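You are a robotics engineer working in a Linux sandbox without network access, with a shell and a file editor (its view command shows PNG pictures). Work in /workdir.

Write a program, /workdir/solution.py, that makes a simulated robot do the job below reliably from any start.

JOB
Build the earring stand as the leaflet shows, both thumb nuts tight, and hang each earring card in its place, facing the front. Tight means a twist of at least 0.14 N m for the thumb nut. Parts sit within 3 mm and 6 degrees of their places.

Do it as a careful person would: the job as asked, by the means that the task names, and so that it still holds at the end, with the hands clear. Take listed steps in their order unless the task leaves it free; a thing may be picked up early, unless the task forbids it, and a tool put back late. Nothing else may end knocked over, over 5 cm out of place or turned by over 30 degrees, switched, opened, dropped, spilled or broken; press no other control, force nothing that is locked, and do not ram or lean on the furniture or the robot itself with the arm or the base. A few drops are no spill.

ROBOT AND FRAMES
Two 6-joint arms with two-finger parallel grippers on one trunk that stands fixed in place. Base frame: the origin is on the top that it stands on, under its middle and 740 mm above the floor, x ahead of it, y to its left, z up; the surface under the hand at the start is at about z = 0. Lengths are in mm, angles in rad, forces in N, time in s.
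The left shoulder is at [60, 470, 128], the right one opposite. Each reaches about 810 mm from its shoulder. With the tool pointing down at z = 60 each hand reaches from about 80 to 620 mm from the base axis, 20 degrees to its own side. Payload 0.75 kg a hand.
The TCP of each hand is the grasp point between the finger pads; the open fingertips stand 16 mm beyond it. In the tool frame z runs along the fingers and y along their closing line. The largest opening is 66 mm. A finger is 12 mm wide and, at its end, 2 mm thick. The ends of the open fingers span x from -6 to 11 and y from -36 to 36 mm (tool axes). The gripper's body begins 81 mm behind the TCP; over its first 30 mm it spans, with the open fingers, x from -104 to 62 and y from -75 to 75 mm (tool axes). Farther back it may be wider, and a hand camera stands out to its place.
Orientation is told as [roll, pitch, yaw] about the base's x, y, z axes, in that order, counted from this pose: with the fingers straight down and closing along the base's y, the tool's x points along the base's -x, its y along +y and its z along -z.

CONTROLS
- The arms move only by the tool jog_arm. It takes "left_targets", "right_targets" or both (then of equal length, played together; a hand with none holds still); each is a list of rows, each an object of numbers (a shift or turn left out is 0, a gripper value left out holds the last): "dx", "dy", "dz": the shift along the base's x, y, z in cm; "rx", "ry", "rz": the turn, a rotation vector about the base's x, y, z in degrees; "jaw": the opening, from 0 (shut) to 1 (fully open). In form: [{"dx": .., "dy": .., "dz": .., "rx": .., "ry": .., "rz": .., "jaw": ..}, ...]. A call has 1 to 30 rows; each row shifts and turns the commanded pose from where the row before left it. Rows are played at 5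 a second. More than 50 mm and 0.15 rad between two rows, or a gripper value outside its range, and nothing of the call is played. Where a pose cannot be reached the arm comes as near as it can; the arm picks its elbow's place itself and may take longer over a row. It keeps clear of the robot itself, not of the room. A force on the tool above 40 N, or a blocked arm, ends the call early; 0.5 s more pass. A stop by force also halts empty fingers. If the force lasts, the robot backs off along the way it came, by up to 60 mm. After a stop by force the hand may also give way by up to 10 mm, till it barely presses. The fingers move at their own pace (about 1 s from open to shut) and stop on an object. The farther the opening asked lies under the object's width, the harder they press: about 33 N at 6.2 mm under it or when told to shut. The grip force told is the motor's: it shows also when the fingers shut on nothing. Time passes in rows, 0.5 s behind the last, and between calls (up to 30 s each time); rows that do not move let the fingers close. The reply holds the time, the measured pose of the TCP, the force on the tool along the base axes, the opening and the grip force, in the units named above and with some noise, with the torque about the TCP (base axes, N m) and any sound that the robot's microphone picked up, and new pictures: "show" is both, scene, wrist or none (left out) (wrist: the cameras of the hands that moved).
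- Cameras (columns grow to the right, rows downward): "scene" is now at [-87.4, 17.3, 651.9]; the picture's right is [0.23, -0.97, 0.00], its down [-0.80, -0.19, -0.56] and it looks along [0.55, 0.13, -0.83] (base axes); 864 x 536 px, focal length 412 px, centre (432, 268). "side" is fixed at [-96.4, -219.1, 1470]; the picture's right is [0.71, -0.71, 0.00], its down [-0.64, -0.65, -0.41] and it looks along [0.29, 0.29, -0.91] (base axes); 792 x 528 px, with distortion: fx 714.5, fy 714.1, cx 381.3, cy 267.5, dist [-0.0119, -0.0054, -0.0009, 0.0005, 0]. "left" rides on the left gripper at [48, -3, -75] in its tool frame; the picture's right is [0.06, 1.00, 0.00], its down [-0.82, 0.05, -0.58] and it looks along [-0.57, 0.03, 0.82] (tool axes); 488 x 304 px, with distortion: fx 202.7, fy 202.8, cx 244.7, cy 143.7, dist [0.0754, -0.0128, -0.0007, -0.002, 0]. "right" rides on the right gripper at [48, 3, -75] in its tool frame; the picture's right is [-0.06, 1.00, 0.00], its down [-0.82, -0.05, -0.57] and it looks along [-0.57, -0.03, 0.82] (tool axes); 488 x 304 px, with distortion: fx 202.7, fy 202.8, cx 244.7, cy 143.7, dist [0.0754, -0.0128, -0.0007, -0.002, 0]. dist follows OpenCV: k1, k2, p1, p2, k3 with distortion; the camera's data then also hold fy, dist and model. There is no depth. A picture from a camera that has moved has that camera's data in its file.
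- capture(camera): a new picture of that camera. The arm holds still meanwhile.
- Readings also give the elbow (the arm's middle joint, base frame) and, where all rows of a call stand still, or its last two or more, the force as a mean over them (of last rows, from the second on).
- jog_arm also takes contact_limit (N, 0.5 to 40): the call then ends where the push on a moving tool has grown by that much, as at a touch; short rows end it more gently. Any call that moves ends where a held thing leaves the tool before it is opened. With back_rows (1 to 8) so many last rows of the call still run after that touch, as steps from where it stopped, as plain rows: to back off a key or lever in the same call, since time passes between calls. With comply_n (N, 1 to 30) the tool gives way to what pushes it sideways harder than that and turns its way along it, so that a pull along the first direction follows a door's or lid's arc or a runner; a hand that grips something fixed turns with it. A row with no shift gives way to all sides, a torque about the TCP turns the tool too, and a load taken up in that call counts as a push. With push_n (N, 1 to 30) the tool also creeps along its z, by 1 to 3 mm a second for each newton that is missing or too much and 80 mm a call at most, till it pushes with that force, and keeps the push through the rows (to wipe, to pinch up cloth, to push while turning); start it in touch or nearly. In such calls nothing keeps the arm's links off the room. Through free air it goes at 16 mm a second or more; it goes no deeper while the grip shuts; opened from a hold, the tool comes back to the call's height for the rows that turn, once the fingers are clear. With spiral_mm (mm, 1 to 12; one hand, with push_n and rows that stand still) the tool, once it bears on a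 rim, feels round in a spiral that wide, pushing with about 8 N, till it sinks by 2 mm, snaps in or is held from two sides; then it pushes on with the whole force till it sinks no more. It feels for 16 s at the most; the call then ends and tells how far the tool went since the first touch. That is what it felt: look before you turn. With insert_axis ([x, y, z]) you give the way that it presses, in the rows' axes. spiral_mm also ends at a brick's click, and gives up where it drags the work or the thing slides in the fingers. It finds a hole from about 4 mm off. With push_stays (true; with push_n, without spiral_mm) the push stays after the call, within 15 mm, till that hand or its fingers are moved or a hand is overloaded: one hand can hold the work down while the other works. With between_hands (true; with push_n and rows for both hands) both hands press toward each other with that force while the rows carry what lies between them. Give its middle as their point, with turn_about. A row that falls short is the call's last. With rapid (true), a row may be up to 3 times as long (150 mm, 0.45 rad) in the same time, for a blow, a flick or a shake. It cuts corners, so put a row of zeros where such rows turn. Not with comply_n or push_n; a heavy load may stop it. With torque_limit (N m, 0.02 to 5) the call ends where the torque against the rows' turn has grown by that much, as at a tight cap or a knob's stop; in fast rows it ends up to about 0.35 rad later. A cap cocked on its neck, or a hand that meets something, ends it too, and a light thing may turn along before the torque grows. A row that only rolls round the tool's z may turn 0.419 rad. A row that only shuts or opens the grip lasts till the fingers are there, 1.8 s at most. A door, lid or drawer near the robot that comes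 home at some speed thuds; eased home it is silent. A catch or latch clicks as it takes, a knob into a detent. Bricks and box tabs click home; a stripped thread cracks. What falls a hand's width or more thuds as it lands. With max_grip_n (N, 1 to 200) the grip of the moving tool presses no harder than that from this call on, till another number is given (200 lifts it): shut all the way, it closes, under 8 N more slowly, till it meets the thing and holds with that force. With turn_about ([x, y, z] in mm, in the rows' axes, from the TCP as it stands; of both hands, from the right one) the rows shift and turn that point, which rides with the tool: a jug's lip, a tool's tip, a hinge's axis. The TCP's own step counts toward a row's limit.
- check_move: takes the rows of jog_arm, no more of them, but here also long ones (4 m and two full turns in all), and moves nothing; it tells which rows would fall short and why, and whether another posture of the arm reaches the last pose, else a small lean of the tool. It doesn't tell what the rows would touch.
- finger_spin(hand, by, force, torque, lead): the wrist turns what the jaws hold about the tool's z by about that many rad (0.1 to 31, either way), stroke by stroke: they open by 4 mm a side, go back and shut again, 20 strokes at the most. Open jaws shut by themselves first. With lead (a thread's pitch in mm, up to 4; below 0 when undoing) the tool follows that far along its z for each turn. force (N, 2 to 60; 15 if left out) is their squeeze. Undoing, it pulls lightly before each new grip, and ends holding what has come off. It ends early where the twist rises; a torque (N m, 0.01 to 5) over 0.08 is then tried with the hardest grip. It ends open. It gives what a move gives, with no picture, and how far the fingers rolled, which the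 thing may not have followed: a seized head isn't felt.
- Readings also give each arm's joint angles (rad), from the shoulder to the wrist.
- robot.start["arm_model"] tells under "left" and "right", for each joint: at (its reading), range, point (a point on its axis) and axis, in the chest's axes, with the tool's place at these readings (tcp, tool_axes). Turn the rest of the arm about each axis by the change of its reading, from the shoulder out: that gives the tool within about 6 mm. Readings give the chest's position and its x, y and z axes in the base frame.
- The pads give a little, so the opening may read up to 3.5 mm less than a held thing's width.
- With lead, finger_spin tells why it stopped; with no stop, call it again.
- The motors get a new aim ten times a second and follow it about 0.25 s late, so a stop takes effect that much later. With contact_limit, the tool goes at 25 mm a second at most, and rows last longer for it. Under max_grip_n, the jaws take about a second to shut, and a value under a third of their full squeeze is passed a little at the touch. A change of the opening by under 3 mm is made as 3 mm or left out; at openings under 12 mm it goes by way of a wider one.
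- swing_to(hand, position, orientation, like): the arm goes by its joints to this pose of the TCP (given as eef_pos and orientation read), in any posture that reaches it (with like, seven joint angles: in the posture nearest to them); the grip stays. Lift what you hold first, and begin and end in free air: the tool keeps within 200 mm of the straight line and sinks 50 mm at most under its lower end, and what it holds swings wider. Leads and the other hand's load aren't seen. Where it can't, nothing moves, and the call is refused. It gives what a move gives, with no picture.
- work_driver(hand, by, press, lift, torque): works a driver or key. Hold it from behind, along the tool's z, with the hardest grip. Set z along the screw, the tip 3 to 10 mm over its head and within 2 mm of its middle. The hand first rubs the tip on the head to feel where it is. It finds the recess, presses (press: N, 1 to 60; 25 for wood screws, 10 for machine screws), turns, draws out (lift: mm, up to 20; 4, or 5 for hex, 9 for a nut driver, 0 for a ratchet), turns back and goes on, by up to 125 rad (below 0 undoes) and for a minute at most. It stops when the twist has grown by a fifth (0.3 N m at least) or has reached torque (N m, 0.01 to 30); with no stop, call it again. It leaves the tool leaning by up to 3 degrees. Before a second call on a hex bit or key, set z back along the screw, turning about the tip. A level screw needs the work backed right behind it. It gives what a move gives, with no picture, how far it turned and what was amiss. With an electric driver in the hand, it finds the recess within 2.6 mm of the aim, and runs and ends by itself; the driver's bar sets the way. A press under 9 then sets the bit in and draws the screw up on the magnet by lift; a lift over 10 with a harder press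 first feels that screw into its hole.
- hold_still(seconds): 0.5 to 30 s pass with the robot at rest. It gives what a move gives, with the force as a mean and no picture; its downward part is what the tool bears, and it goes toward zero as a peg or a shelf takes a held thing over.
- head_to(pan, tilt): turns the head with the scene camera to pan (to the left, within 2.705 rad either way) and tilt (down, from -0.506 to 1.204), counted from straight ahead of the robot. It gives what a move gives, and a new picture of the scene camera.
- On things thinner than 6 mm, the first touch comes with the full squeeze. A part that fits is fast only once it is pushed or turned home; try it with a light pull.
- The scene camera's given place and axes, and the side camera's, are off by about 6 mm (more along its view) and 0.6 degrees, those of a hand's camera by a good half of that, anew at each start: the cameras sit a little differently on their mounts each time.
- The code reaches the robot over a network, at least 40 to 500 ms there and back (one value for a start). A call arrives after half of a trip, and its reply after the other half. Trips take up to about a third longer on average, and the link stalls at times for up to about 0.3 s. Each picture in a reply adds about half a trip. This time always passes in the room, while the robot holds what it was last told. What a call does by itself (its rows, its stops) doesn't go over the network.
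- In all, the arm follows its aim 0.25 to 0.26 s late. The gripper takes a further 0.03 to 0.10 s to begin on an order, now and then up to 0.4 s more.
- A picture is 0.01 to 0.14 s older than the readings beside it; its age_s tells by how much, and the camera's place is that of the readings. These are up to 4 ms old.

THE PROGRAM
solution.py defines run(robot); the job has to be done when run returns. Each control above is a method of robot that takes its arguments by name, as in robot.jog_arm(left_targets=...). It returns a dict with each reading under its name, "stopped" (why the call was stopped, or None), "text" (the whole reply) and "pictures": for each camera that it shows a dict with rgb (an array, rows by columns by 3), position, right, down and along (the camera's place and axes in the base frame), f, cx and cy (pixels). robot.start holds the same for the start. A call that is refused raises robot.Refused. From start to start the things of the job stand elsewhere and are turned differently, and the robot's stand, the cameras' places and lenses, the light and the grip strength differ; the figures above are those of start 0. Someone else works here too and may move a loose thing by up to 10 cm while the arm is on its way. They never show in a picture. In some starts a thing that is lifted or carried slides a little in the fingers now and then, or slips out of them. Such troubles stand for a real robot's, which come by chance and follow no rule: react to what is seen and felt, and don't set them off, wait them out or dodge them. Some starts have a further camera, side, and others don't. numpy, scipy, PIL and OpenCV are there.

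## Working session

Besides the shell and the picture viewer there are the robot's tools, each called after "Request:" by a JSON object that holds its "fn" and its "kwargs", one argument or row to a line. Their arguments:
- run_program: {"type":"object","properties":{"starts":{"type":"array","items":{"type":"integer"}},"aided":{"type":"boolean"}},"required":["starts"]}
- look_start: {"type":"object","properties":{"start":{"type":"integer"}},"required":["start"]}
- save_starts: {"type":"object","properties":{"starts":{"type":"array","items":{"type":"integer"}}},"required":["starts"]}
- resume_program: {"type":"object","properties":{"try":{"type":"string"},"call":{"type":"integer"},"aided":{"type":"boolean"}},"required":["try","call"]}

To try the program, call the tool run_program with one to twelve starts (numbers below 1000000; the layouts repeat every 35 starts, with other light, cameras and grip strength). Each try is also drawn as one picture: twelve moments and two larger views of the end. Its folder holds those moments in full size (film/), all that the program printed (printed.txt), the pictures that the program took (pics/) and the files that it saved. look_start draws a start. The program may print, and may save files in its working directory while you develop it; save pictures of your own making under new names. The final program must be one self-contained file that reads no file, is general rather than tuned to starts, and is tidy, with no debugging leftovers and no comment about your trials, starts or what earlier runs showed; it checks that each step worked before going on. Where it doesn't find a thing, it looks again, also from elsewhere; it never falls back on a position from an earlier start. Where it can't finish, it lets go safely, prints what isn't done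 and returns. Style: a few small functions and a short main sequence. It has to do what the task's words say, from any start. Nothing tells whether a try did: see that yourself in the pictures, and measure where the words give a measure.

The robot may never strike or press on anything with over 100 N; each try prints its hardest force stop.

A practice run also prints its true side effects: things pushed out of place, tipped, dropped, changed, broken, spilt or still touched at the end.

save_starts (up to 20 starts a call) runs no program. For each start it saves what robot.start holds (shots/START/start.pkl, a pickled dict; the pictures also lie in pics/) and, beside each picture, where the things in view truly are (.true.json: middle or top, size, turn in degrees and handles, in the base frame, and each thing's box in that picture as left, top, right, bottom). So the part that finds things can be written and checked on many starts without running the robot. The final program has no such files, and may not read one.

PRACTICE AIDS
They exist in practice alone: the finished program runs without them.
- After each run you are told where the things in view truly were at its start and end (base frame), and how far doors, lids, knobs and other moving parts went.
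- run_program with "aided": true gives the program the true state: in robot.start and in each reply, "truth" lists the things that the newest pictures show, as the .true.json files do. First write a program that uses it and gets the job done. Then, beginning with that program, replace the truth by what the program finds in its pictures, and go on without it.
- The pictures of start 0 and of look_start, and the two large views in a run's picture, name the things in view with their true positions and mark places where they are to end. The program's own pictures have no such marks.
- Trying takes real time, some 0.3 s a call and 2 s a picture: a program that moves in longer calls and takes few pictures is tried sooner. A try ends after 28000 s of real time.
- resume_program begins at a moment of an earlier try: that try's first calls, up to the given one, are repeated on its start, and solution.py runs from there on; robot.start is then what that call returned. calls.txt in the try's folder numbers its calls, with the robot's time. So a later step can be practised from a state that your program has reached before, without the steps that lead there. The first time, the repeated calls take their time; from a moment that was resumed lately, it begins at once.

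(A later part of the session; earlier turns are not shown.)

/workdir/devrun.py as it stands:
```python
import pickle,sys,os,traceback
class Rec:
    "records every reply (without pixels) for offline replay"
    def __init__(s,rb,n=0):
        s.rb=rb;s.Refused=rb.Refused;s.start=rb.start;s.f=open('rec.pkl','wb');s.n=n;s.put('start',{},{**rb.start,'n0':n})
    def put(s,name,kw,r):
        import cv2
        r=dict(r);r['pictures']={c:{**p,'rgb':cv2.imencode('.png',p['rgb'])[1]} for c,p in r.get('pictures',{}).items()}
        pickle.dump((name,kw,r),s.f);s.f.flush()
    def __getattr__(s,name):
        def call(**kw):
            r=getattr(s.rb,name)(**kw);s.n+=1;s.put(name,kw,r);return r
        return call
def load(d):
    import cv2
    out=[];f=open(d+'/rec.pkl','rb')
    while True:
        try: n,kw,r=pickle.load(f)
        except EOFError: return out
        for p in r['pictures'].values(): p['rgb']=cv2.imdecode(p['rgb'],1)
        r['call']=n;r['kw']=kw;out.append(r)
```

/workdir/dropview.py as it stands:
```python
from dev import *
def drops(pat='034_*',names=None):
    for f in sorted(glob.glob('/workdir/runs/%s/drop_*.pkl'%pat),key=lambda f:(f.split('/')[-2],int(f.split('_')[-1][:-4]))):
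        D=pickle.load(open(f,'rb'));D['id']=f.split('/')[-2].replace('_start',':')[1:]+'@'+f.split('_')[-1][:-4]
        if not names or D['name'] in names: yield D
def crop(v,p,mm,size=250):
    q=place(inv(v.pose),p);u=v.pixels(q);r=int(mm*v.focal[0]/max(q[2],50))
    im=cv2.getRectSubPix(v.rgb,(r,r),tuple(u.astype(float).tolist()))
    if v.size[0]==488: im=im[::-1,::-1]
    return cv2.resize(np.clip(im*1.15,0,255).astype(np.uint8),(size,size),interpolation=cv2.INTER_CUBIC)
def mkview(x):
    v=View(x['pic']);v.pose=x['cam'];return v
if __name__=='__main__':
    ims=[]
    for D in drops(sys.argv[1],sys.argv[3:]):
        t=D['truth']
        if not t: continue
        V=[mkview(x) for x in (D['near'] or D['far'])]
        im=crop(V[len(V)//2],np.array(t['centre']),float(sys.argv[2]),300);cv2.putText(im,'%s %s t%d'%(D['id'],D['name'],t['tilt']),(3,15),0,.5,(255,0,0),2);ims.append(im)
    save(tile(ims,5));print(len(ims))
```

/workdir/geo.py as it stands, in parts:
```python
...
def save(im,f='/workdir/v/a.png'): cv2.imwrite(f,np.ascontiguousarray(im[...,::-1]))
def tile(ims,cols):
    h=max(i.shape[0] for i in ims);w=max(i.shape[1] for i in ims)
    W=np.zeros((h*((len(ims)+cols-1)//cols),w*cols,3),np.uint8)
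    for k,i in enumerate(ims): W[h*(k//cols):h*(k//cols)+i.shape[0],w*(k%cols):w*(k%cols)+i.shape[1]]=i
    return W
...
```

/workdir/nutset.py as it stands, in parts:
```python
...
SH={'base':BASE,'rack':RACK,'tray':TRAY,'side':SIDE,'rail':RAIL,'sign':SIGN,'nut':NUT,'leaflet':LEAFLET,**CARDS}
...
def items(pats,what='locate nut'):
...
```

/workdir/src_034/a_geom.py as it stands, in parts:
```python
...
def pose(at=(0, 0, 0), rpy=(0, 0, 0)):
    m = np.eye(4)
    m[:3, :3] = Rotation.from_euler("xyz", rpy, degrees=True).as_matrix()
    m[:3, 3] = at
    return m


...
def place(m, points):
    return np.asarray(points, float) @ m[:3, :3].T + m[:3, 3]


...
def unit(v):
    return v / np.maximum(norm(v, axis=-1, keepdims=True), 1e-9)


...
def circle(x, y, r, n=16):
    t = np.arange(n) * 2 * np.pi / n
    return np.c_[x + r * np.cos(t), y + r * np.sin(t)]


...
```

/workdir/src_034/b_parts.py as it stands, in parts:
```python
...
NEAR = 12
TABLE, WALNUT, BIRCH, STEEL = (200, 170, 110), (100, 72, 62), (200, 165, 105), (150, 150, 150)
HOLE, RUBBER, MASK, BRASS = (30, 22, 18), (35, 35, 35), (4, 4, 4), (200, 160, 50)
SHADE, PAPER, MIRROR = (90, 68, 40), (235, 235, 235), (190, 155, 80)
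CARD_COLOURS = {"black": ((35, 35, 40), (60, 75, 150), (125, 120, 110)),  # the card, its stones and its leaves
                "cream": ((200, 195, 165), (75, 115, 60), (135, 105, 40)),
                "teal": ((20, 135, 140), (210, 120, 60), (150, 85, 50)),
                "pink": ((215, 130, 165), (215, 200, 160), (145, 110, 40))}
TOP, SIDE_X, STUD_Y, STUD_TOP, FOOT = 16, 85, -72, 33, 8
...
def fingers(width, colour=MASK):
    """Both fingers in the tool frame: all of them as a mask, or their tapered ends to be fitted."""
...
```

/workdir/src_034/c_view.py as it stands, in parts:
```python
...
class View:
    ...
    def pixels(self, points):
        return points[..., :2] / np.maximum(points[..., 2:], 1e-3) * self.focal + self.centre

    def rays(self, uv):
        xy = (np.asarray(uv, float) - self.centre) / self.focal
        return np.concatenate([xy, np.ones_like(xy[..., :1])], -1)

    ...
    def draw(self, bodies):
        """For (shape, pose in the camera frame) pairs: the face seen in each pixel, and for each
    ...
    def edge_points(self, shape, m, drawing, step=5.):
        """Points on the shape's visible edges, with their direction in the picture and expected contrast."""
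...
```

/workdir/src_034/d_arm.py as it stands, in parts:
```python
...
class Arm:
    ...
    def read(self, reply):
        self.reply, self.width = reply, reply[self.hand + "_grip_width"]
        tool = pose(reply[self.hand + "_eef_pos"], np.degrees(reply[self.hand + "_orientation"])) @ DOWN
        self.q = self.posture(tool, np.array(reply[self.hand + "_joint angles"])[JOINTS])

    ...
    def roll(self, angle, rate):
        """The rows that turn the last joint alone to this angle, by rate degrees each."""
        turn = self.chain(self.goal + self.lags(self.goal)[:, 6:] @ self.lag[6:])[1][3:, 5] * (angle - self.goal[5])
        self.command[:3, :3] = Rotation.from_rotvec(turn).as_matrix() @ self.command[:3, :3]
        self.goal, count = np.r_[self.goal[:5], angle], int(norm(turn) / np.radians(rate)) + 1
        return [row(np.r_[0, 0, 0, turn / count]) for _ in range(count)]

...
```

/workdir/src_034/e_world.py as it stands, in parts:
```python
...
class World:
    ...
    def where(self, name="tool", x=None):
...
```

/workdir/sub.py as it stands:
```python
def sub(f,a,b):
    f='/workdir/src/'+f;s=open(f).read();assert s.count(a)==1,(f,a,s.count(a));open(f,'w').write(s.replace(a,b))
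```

```bash
cd /workdir
cat > t34.py <<'X'
from dropview import *
from nutset import SH
from collections import defaultdict
R=defaultdict(list)
for D in list(drops('03[24]_*'))[::2]:
    for x in D['far'][:3]:
        v=mkview(x);names=['fingers']+[k for k,f,m in x['parts']]
        face,body,planes,col=v.draw([(fingers(x['w']),inv(v.pose)@x['tool'])]+[(SH[k],inv(v.pose)@m) for k,f,m in x['parts']])
        flat=cv2.morphologyEx(face.astype(np.float32),cv2.MORPH_GRADIENT,np.ones((3,3)))==0
        L=np.log(v.light);rays=v.rays(np.indices(v.size).T)@v.pose[:3,:3].T;P=v.pose[:3,3]-rays*v.pose[2,3]/np.minimum(rays[...,2:],-1e-3)
        tb=(face==0)&v.valid&(P[...,0]>100)&(P[...,0]<500)&(P[...,1]>-100)&(P[...,1]<600)
        if tb.sum()<2000: continue
        t=np.median(L[tb],0);R['table',1].append(t)
        for f in np.unique(face):
            m=(face==f)&flat&v.valid
            if f and body[f] and m.sum()>25:
                up=-(v.pose[:3,:3]@unit(planes[f]))[2]
                R[names[body[f]],int(up>.7)].append(np.median(L[m],0)-t+np.log(np.array(TABLE)+18))
for k in sorted(R):
    a=np.array(R[k]);c=np.c_[a.mean(1),a[:,1]-a[:,0],a[:,2]-a[:,1]];md=np.median(c,0)
    print(k,len(a),(np.exp(np.median(a,0))-18).round(),md.round(2),(1.48*np.median(abs(c-md),0)).round(2))
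X
OMP_NUM_THREADS=1 python3 t34.py
```

```text
('base', 0) 51 [57. 42. 23.] [ 4.04 -0.22 -0.38] [0.17 0.03 0.02]
('base', 1) 93 [103.  84.  62.] [ 4.6  -0.18 -0.21] [0.17 0.03 0.04]
('black', 0) 49 [35. 29. 21.] [ 3.83 -0.11 -0.21] [0.24 0.03 0.06]
('black', 1) 48 [71. 69. 63.] [ 4.44 -0.02 -0.07] [0.11 0.02 0.03]
('cream', 0) 25 [122. 106.  71.] [ 4.75 -0.14 -0.33] [0.16 0.05 0.06]
('cream', 1) 28 [266. 257. 210.] [ 5.57 -0.04 -0.18] [0.05 0.02 0.02]
('leaflet', 0) 55 [227. 220. 192.] [ 5.44 -0.03 -0.12] [0.13 0.01 0.02]
('nut', 1) 10 [153. 119.  47.] [ 4.75 -0.22 -0.73] [0.18 0.02 0.02]
('pink', 0) 33 [122.  69.  57.] [ 4.54 -0.43 -0.14] [0.29 0.04 0.07]
('pink', 1) 26 [254. 175. 173.] [ 5.37 -0.36 -0.01] [0.11 0.04 0.05]
('rack', 0) 112 [79. 59. 31.] [ 4.28 -0.24 -0.46] [0.32 0.04 0.04]
('rack', 1) 200 [156. 125.  82.] [ 4.91 -0.19 -0.38] [0.21 0.02 0.04]
('rail', 0) 113 [106.  83.  47.] [ 4.54 -0.21 -0.44] [0.21 0.02 0.05]
('rail', 1) 77 [198. 168. 116.] [ 5.17 -0.15 -0.34] [0.14 0.01 0.04]
('side', 0) 291 [141. 112.  66.] [ 4.79 -0.2  -0.43] [0.23 0.03 0.03]
('side', 1) 228 [206. 175. 116.] [ 5.19 -0.15 -0.36] [0.14 0.02 0.03]
('sign', 0) 36 [71. 52. 32.] [ 4.22 -0.24 -0.37] [0.27 0.03 0.03]
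('sign', 1) 21 [105.  86.  56.] [ 4.6  -0.18 -0.27] [0.12 0.04 0.07]
('table', 1) 92 [158. 138.  95.] [ 4.98 -0.13 -0.33] [0.09 0.04 0.05]
('teal', 0) 31 [34. 62. 42.] [ 4.2   0.4  -0.18] [0.23 0.13 0.09]
('teal', 1) 24 [ 71. 154. 145.] [ 4.9   0.66 -0.06] [0.08 0.05 0.01]
('tray', 0) 69 [90. 67. 33.] [ 4.36 -0.25 -0.5 ] [0.17 0.03 0.04]
('tray', 1) 122 [177. 141.  89.] [ 5.   -0.2  -0.42] [0.19 0.02 0.04]
```

```bash
cd /workdir; python3 - <<'X'
from sub import sub
sub('b_parts.py','(100, 72, 62)','(102, 80, 60)')
sub('b_parts.py','((35, 35, 40), (60','((58, 56, 52), (60')
sub('b_parts.py','(200, 195, 165)','(235, 225, 180)')
sub('b_parts.py','(20, 135, 140)','(60, 140, 130)')
sub('b_parts.py','(215, 130, 165)','(230, 152, 150)')
sub('b_parts.py','(190, 155, 80)','(165, 128, 52)')
X
cat > src/n_search.py <<'X'
# ---------------------------------------------------------------- a part that has fallen

HUE = np.array([[1, 1, 1], [-1, 1, 0], [0, -1, 1]]).T / (3 * 0.4, 0.07, 0.07)  # log colour to brightness and tints


def directed_edges(level, faint):
    """For eight directions, how strongly an image steps at each pixel (0 to 1)."""
    level = cv2.GaussianBlur(level.astype(np.float32), (0, 0), 0.7)
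    gx, gy = (cv2.Sobel(level, cv2.CV_32F, *order) / 4 for order in ((1, 0), (0, 1)))
    k = (gx ** 2 + gy ** 2).argmax(2)[..., None]
    gx, gy = (np.take_along_axis(g, k, 2)[..., 0] for g in (gx, gy))
    size, turns = gx ** 2 + gy ** 2, np.arange(8, dtype=np.float32)[:, None, None] * np.float32(np.pi / 8)
    return size / (size + faint ** 2) * np.cos(np.arctan2(gy, gx) - turns) ** 8


class Sight:
    """A picture as evidence for a missing part: its colour, and edges that the known bodies do not explain."""

    def __init__(self, view, bodies, colour):
        self.view, self.bodies, self.to_view = view, bodies, inv(view.pose).astype(np.float32)
        face, body, planes, colours = view.draw(bodies)
        self.near = (planes[face] * view.rays(np.indices(view.size).T)).sum(-1).astype(np.float32)
        hidden = np.array([shape.faces[0][2] in (MASK, PAPER) for shape, _ in bodies] + [False])[body[face]]
        free = cv2.erode((view.valid & ~hidden).astype(np.uint8), np.ones((7, 7))).astype(np.float32)
        known = directed_edges(np.random.default_rng(0).random((len(planes), 3))[face], 0.1)
        seen, expected = np.log(view.light), colours[face]
        edges = [(found, free * (cv2.dilate(drawn, np.ones((3, 3))) < 0.3))
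                 for found, drawn in zip(directed_edges(seen, 0.06), known)]
        seen = seen - np.median((seen - expected)[free > 0], 0)
        misfit = [norm((seen - c) @ HUE, axis=-1) for c in (expected, np.log(np.array(colour) * 0.85 + 18))]
        tint = (np.minimum(cv2.erode(misfit[0], np.ones((3, 3))), 3.5) - np.minimum(misfit[1], 4)) / 3 * free
        self.maps = {}
        for blur in (4, 2, 1):
            maps = [cv2.dilate(found * new, np.ones((blur // 2 * 2 + 1,) * 2)) for found, new in edges]
            maps = [m - (cv2.blur(m, (31, 31)) + 0.1) * new for m, (_, new) in zip(maps, edges)]
            self.maps[blur] = np.array([cv2.GaussianBlur(m, (0, 0), blur * 0.7) for m in [*maps, tint.astype(np.float32)]])

    def evidence(self, points, directions, blur):
        """How well points (x, y, z along the last axis but one) go with edges in these directions, or with the colour."""
        x, y, z = np.moveaxis(self.to_view[:3, :3] @ points + self.to_view[:3, 3:], -2, 0)
        dx, dy, dz = np.moveaxis(self.to_view[:3, :3] @ directions, -2, 0)
        near = 1 / np.maximum(z, NEAR)
        x, y = x * near, y * near
        kind = np.rint(np.arctan2(dx - x * dz, y * dz - dy) * np.float32(8 / np.pi)).astype(np.int32) & 7
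        u, v = (np.clip(a * np.float32(f) + np.float32(c + 0.5), 0, n - 1).astype(np.int32)
                for a, f, c, n in zip((x, y), self.view.focal, self.view.centre, self.view.size))
        return self.maps[blur][np.where(directions.any(-2), kind, 8), v, u] * (self.near[v, u] < near * 1.02)


def many(turns, shifts):
    poses = np.tile(np.eye(4, dtype=np.float32), (len(shifts), 1, 1))
    poses[:, :3, :3], poses[:, :3, 3] = turns.as_matrix(), shifts
    return poses


def probes(shape, count=48):
    """Points spread over a shape's sharp edges with their directions, and points inside it without any."""
    e = np.array([edge for edge in shape.edges if edge[2] @ edge[3] < 0.87])
    lengths = np.cumsum(norm(e[:, 1] - e[:, 0], axis=1))
    at = np.interp((np.arange(count) + 0.5) / count * lengths[-1], np.r_[0, lengths], np.arange(len(e) + 1))
    start, along = e[at.astype(int), 0], e[at.astype(int), 1] - e[at.astype(int), 0]
    points = start + (at % 1)[:, None] * along
    inner = 0.75 * points[::3] + 0.25 * points.mean(0)
    return np.r_[points, inner].T.astype(np.float32), np.r_[unit(along), 0 * inner].T.astype(np.float32)


def rough_poses(sights, points, directions, turns, centre, reach):
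    """For each turn, the best place on a grid round the centre."""
    step, rim = 4, int(norm(points, axis=0).max() / 4) + 2
    size = np.array([22, reach // 2, reach // 2])  # z, y, x
    corner = np.r_[centre[:2] - reach, 0] - rim * step * np.array([1, 1, 0])
    shape = size + (rim, 2 * rim, 2 * rim)
    grid = (np.indices(shape).reshape(3, -1)[::-1] * step + corner[:, None]).astype(np.float32)
    kinds = np.array([pose(rpy=(0, up, turn))[:3, 0] for up, count in ((0, 8), (40, 4), (-40, 4), (90, 1))
                      for turn in np.arange(count) * 180 / count] + [np.zeros(3)], np.float32)
    volumes = np.array([sum(sight.evidence(grid, kind[:, None], 4) for sight in sights) for kind in kinds])
    volumes = np.pad(np.rint(volumes * 100 / len(sights)).astype(np.int16).reshape(-1, *shape), ((0, 0), (1, 0), (0, 0), (0, 0)), "edge")
    shifts = []
    for turn in turns.as_matrix():
        cells = np.rint(turn @ points / step).astype(int)
        low = cells[2].min()
        kind = np.where(directions.any(0), abs(kinds @ turn @ directions).argmax(0), len(kinds) - 1)
        height = min(16, shape[0] - cells[2].max() + low)
        total = np.zeros((max(height, 0), *size[1:]), np.int16)
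        if height <= 0:
            shifts.append((0, 0, -500))
            continue
        for k, (x, y, z) in zip(kind, cells.T + (rim, rim, 1 - low)):
            total += volumes[k, z:z + height, y:y + size[1], x:x + size[2]]
        shifts.append(corner + step * (np.array(np.unravel_index(total.argmax(), total.shape))[::-1] + (rim, rim, -low)))
    return many(turns, shifts)


def likely_poses(shape, sights, centre, reach, count=4000):
    """Tries many turns of a shape, lying, leaning or standing, and improves the best poses step by step."""
    rng, low, high = np.random.default_rng(0), shape.points.min(0), shape.points.max(0)
    middle, size = pose((low + high) / 2), high - low
    points, directions = probes(shape.at(inv(middle)))

    def marks(poses, blur):
        return np.concatenate([sum(sight.evidence(m[:, :3, :3] @ points + m[:, :3, 3:], m[:, :3, :3] @ directions, blur)
                                   for sight in sights).mean(1) for m in np.array_split(poses, len(poses) // 1000 + 1)])

    lying = Rotation.from_euler("xy", [(0, 90), (90, 0), (0, 0), (0, -90), (-90, 0), (180, 0)], degrees=True)
    turns = lying[rng.choice(6, count, p=np.tile(size ** -0.7, 2) / 2 / (size ** -0.7).sum())]
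    tilts = rng.normal(size=(count, 3)) * rng.choice([0.03, 0.15, 0.45], (count, 1))
    turns = Rotation.from_rotvec(tilts) * Rotation.from_euler("z", rng.uniform(0, 2 * np.pi, (count, 1))) * turns
    poses = rough_poses(sights, points, directions, turns, centre, reach)
    poses = poses[np.argsort(-marks(poses, 4))]
    levers = np.hypot(np.roll(size, 1), np.roll(size, 2)) / 2
    for keep, blur, rounds in ((400, 4, 3), (150, 2, 6), (60, 2, 8), (30, 1, 12)):
        poses = poses[:keep]
        for _ in range(rounds):
            steps = rng.normal(size=(keep * 60, 6)) * rng.choice([0.3, 1, 2.5], (keep * 60, 1)) * blur
            steps *= rng.choice([0, 1, 1], steps.shape)
            steps[::60] = 0
            tries = np.repeat(poses, 60, 0) @ many(Rotation.from_rotvec(steps[:, 3:] / levers), steps[:, :3] * (size / 100 + 0.6))
            found = marks(tries, blur).reshape(keep, 60)
            poses = tries[np.arange(keep) * 60 + found.argmax(1)]
        poses = poses[np.argsort(-found.max(1))]
    return poses @ inv(middle), np.sort(found.max(1))[::-1] / len(sights)
X
cat > t31.py <<'X'
from dropview import *
from nutset import SH
GT=pickle.load(open('gt.pkl','rb')) if os.path.exists('gt.pkl') else {}
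def mid(sh): return (sh.points.min(0)+sh.points.max(0))/2
def earlier(D):
    run,n=D['id'].split('@');return [(k,'table',m) for i,(k,m) in GT.items() if i.split('@')[0]==run and int(i.split('@')[1])<int(n)]
def setup(D,which=('far',)):
    S=[];col=SH[D['name']].faces[0][2]
    for x in sum((D[w] for w in which),[]):
        v=mkview(x);S.append(Sight(v,[(fingers(x['w']),inv(v.pose)@x['tool'])]+[(SH[k],inv(v.pose)@m) for k,f,m in x['parts']+earlier(D)],col))
    back=D['stop']+unit(D['start']-D['stop'])*min(norm(D['start']-D['stop']),110)
    return S,back
def one(D):
    if not D['far']: return D['id'],None,None
    sh=SH[D['name']];t0=time.time();t=D['truth']
    if MODE=='gt':
        if not t: S,back=setup(D);P,sc=likely_poses(sh,S,back,180,1500)
        else: S,back=setup(D,('far','near'));P,sc=likely_poses(sh,S,np.array(t['centre']),24,12000)
    else: S,back=setup(D,('far',) if MODE=='far' else ('far','near'));P,sc=likely_poses(sh,S,back,180)
    e=[norm(place(m,mid(sh))-t['centre']) for m in P] if t else [0]
    k=int(np.argmin(np.array(e)>12))
    print(D['id'],D['name'],len(S),'%.0fs'%(time.time()-t0),'err %.0f'%e[0],'sc %.2f'%sc[0],'tilt %.0f'%np.degrees(np.arccos(np.clip(P[0][2,2],-1,1))),t and t['tilt'],'| good',k if min(e)<=12 else None,'%.2f'%sc[k],flush=True)
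    return D['id'],P,sc
BAD=('34:20@74','34:23@205')
if __name__=='__main__':
    from multiprocessing import Pool
    cv2.setNumThreads(1);MODE=sys.argv[1]
    Ds=[D for D in drops('03[24]_*',sys.argv[2:]) if D['id'] not in BAD]
    with Pool(2) as p: out=p.map(one,Ds,1)
    pickle.dump({a:(b,c) for a,b,c in out},open('found_%s.pkl'%MODE,'wb'))
X
export OMP_NUM_THREADS=1 OPENBLAS_NUM_THREADS=1; time python3 t31.py gt side rail sign black cream teal pink
```

```text
32:7@296 teal 7 7s err 6 sc 0.17 tilt 88 85 | good 0 0.17
32:12@29 side 7 8s err 29 sc 0.04 tilt 42 30 | good 2 0.04
34:16@71 side 7 8s err 3 sc 0.14 tilt 92 92 | good 0 0.14
34:17@86 rail 7 7s err 4 sc 0.14 tilt 2 0 | good 0 0.14
34:17@115 rail 7 7s err 13 sc 0.14 tilt 96 4 | good 20 0.12
34:17@143 rail 7 7s err 2 sc 0.10 tilt 92 90 | good 0 0.10
34:17@171 sign 7 7s err 2 sc 0.12 tilt 1 0 | good 0 0.12
34:18@73 rail 7 7s err 3 sc 0.19 tilt 92 90 | good 0 0.19
34:18@206 cream 7 6s err 2 sc 0.14 tilt 82 80 | good 0 0.14
34:18@141 sign 7 7s err 3 sc 0.28 tilt 91 90 | good 0 0.28
34:18@255 teal 7 6s err 3 sc 0.12 tilt 180 180 | good 0 0.12
34:18@330 pink 7 7s err 2 sc 0.37 tilt 95 80 | good 0 0.37
34:19@161 black 4 5s err 7 sc 0.38 tilt 80 80 | good 0 0.38
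34:19@180 cream 7 6s err 8 sc 0.31 tilt 131 124 | good 0 0.31
34:19@206 black 4 5s err 6 sc 0.26 tilt 100 102 | good 0 0.26
34:19@225 teal 7 7s err 6 sc 0.18 tilt 6 4 | good 0 0.18
34:19@267 teal 7 7s err 5 sc 0.40 tilt 88 85 | good 0 0.40
34:21@88 rail 7 7s err 2 sc 0.16 tilt 7 0 | good 0 0.16
34:21@116 rail 7 7s err 2 sc 0.12 tilt 175 0 | good 0 0.12
34:21@144 rail 7 7s err 15 sc 0.12 tilt 100 0 | good 28 0.10
34:21@172 sign 7 7s err 1 sc 0.12 tilt 92 90 | good 0 0.12
34:22@103 rail 7 7s err 8 sc 0.11 tilt 1 0 | good 0 0.11
34:22@155 sign 7 7s err 8 sc 0.22 tilt 75 74 | good 0 0.22
34:22@224 black 7 6s err 8 sc 0.34 tilt 81 80 | good 0 0.34
34:22@253 teal 7 6s err 5 sc 0.16 tilt 3 4 | good 0 0.16
34:22@314 pink 7 6s err 9 sc 0.34 tilt 73 106 | good 0 0.34
34:23@159 black 4 5s err 4 sc 0.27 tilt 76 85 | good 0 0.27
34:24@70 side 7 7s err 4 sc 0.07 tilt 91 89 | good 0 0.07
34:25@90 rail 7 7s err 6 sc 0.14 tilt 6 0 | good 0 0.14
34:25@118 rail 7 7s err 8 sc 0.18 tilt 67 63 | good 0 0.18
34:25@146 rail 7 7s err 8 sc 0.20 tilt 91 90 | good 0 0.20
34:25@174 sign 7 7s err 8 sc 0.21 tilt 77 76 | good 0 0.21
34:26@107 rail 7 7s err 14 sc 0.09 tilt 3 0 | good None 0.09
34:26@135 sign 7 7s err 13 sc 0.11 tilt 0 0 | good 25 0.09
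34:26@172 teal 7 6s err 17 sc 0.14 tilt 82 85 | good None 0.14
34:26@198 cream 7 6s err 21 sc 0.12 tilt 26 4 | good None 0.12
34:26@240 pink 7 6s err 14 sc 0.39 tilt 97 80 | good None 0.39
34:27@208 black 4 5s err 8 sc 0.17 tilt 75 80 | good 0 0.17
34:27@164 black 7 6s err 8 sc 0.15 tilt 6 2 | good 0 0.15
34:27@228 teal 7 6s err 12 sc 0.19 tilt 97 80 | good 0 0.19
34:27@318 black 7 6s err 11 sc 0.18 tilt 5 4 | good 0 0.18
34:27@344 pink 7 6s err 9 sc 0.35 tilt 98 80 | good 0 0.35
real	2m19.761s
user	4m28.725s
sys	0m1.647s
```

```bash
cd /workdir; cat > t35.py <<'X'
"t35.py FILE ID...: views with found pose, and the evidence"
from t31 import *
F=pickle.load(open(sys.argv[1],'rb'));ims=[]
for D in drops('03[24]_*'):
    if D['id'] not in sys.argv[2:]: continue
    S,_=setup(D,('far','near'));m=F[D['id']][0][0].astype(float);sh=SH[D['name']]
    for s in [S[i] for i in (0,2,5)]:
        v=s.view;im=np.clip(v.rgb*1.25,0,255).astype(np.uint8);mm=inv(v.pose)@m
        for u in v.pixels(place(mm,v.edge_points(sh,mm,v.draw([(sh,mm),*s.bodies]),6)[0])): cv2.circle(im,tuple(np.rint(u).astype(int).tolist()),0,(0,255,255),-1)
        e=s.maps[1][:8].max(0);t=s.maps[1][8]
        ev=np.dstack([np.clip(e*400,0,255),np.clip(e*400,0,255)*.8+np.clip(t*50,0,50),np.clip(t*255,0,255)]).astype(np.uint8)
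        ims.append(np.r_[im[::-1,::-1],ev[::-1,::-1]])
save(tile(ims,3))
X
python3 t35.py found_gt.pkl 32:12@29 34:24@70
```

```text
(no output)
```

View /workdir/v/a.png

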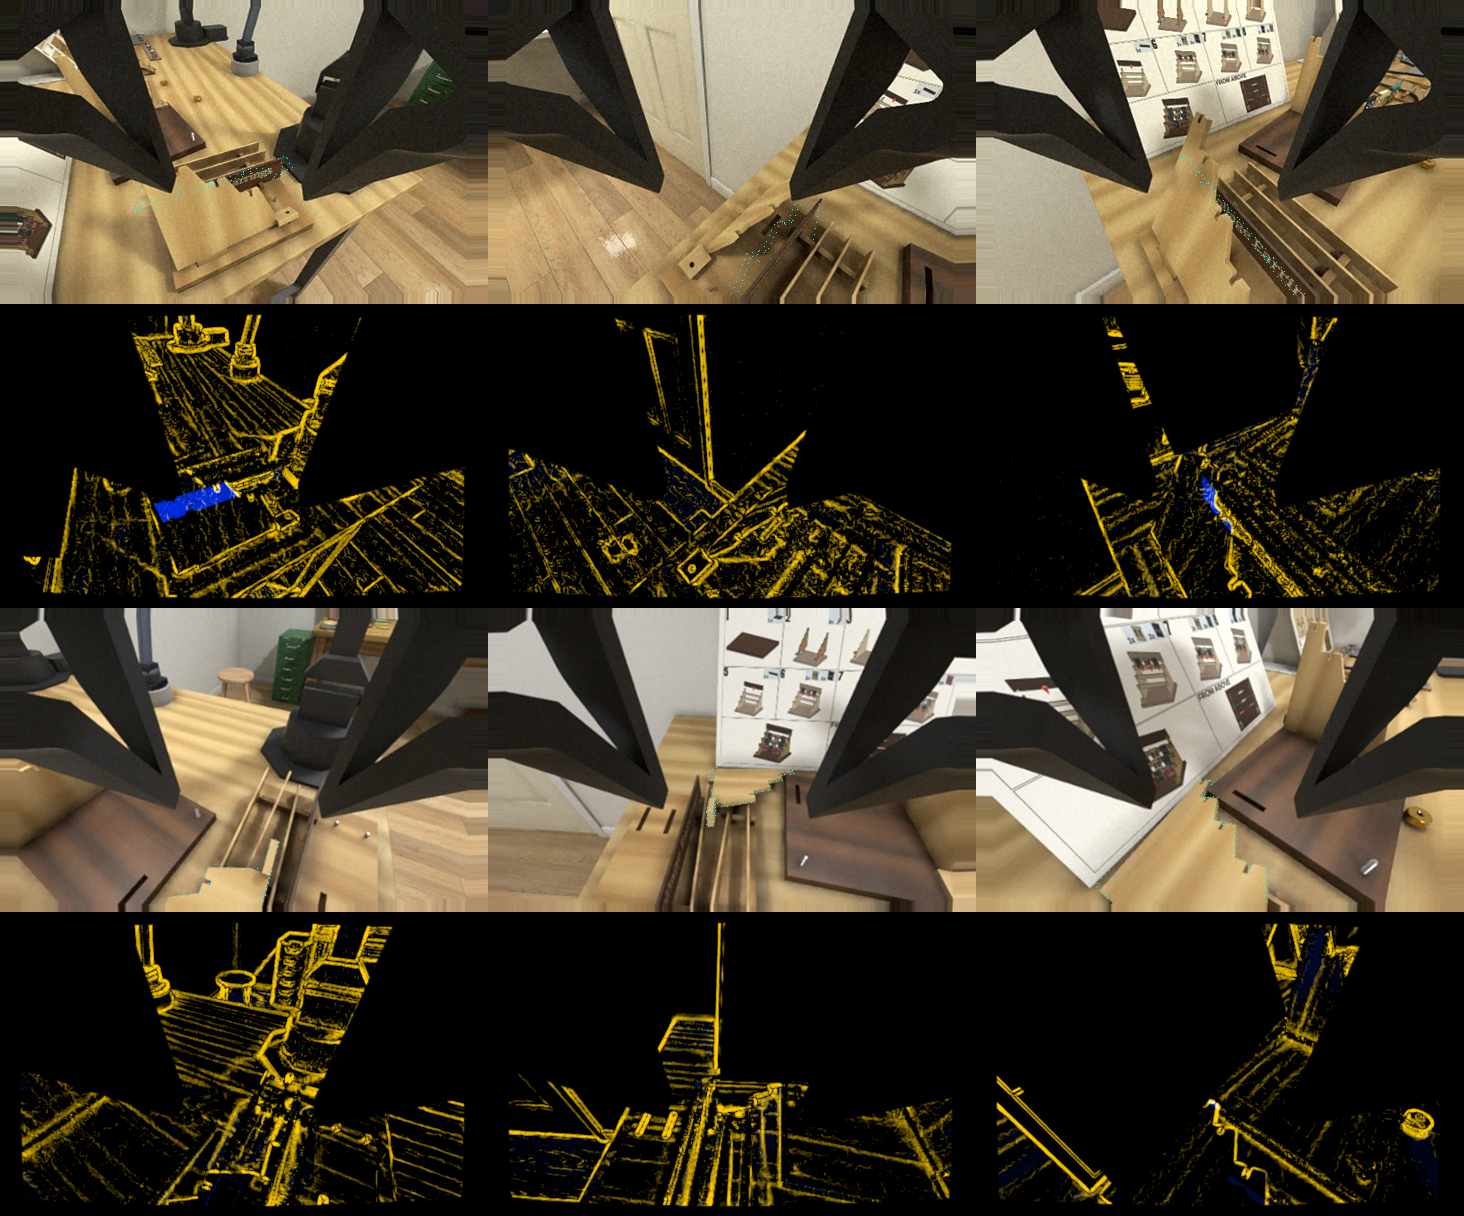

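```bash
cd /workdir; python3 - <<'X'
s=open('src/n_search.py').read()
a=s.index('def directed_edges');b=s.index('def many')
s=s[:a]+'''def directed_edges(level):
    """For eight directions, how sharply an image steps at each pixel; soft grain and shade count for little."""
    y, x = np.mgrid[-6:7, -6:7]
    maps = []
    for turn in np.arange(8) * np.pi / 8:
        across, along = x * np.cos(turn) + y * np.sin(turn), y * np.cos(turn) - x * np.sin(turn)
        sharp, soft = (across * np.exp(-0.5 * (across / width) ** 2 - along ** 2 / 10) for width in (0.8, 1.7))
        kernel = sharp / (sharp * across).sum() - soft / (soft * across).sum()
        step = cv2.filter2D(level.astype(np.float32), -1, kernel / abs(kernel).sum() * 4)
        plain = cv2.filter2D(level.astype(np.float32), -1, sharp / abs(sharp).sum() * 2)
        maps.append(np.sqrt(np.maximum((step * plain).mean(2), 0)))
    maps = np.array(maps)
    return maps * (maps / np.maximum(maps.max(0), 1e-6)) ** 2


class Sight:
    """A picture as evidence for a missing part: its colour, and edges that the known bodies do not explain."""

    def __init__(self, view, bodies, colour):
        self.view, self.bodies, self.to_view = view, bodies, inv(view.pose).astype(np.float32)
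        face, body, planes, colours = view.draw(bodies)
        self.near = (planes[face] * view.rays(np.indices(view.size).T)).sum(-1).astype(np.float32)
        hidden = np.array([shape.faces[0][2] == MASK for shape, _ in bodies] + [False])[body[face]]
        free = cv2.erode((view.valid & ~hidden).astype(np.uint8), np.ones((7, 7))).astype(np.float32)
        seen, expected = np.log(view.light), colours[face]
        found = directed_edges(seen)
        found = found ** 2 / (found ** 2 + (0.02 + 2 * np.median(found.max(0)[free > 0])) ** 2)
        known = directed_edges(np.random.default_rng(0).random((len(planes), 3))[face]) > 0.08
        new = [free * (cv2.dilate(edges.astype(np.uint8), np.ones((3, 3))) == 0) for edges in known]
        seen = seen - np.median((seen - expected)[free > 0], 0)
        misfit = [norm((seen - c) @ HUE, axis=-1) for c in (expected, np.log(np.array(colour) * 0.85 + 18))]
        tint = (np.minimum(cv2.erode(misfit[0], np.ones((3, 3))), 3.5) - np.minimum(misfit[1], 4)) / 3 * free
        self.maps = {}
        for blur in (4, 2, 1):
            maps = [cv2.dilate(edges * ok, np.ones((blur // 2 * 2 + 1,) * 2)) for edges, ok in zip(found, new)]
            maps = [m - (cv2.blur(m, (25, 25)) + 0.08) * ok for m, ok in zip(maps, new)]
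            self.maps[blur] = np.array([cv2.GaussianBlur(m, (0, 0), blur * 0.6) for m in [*maps, tint]], np.float32)

'''+s[s.index('    def evidence'):b]+s[b:]
open('src/n_search.py','w').write(s)
X
python3 t35.py found_gt.pkl 32:12@29 34:24@70
```

```text
(no output)
```

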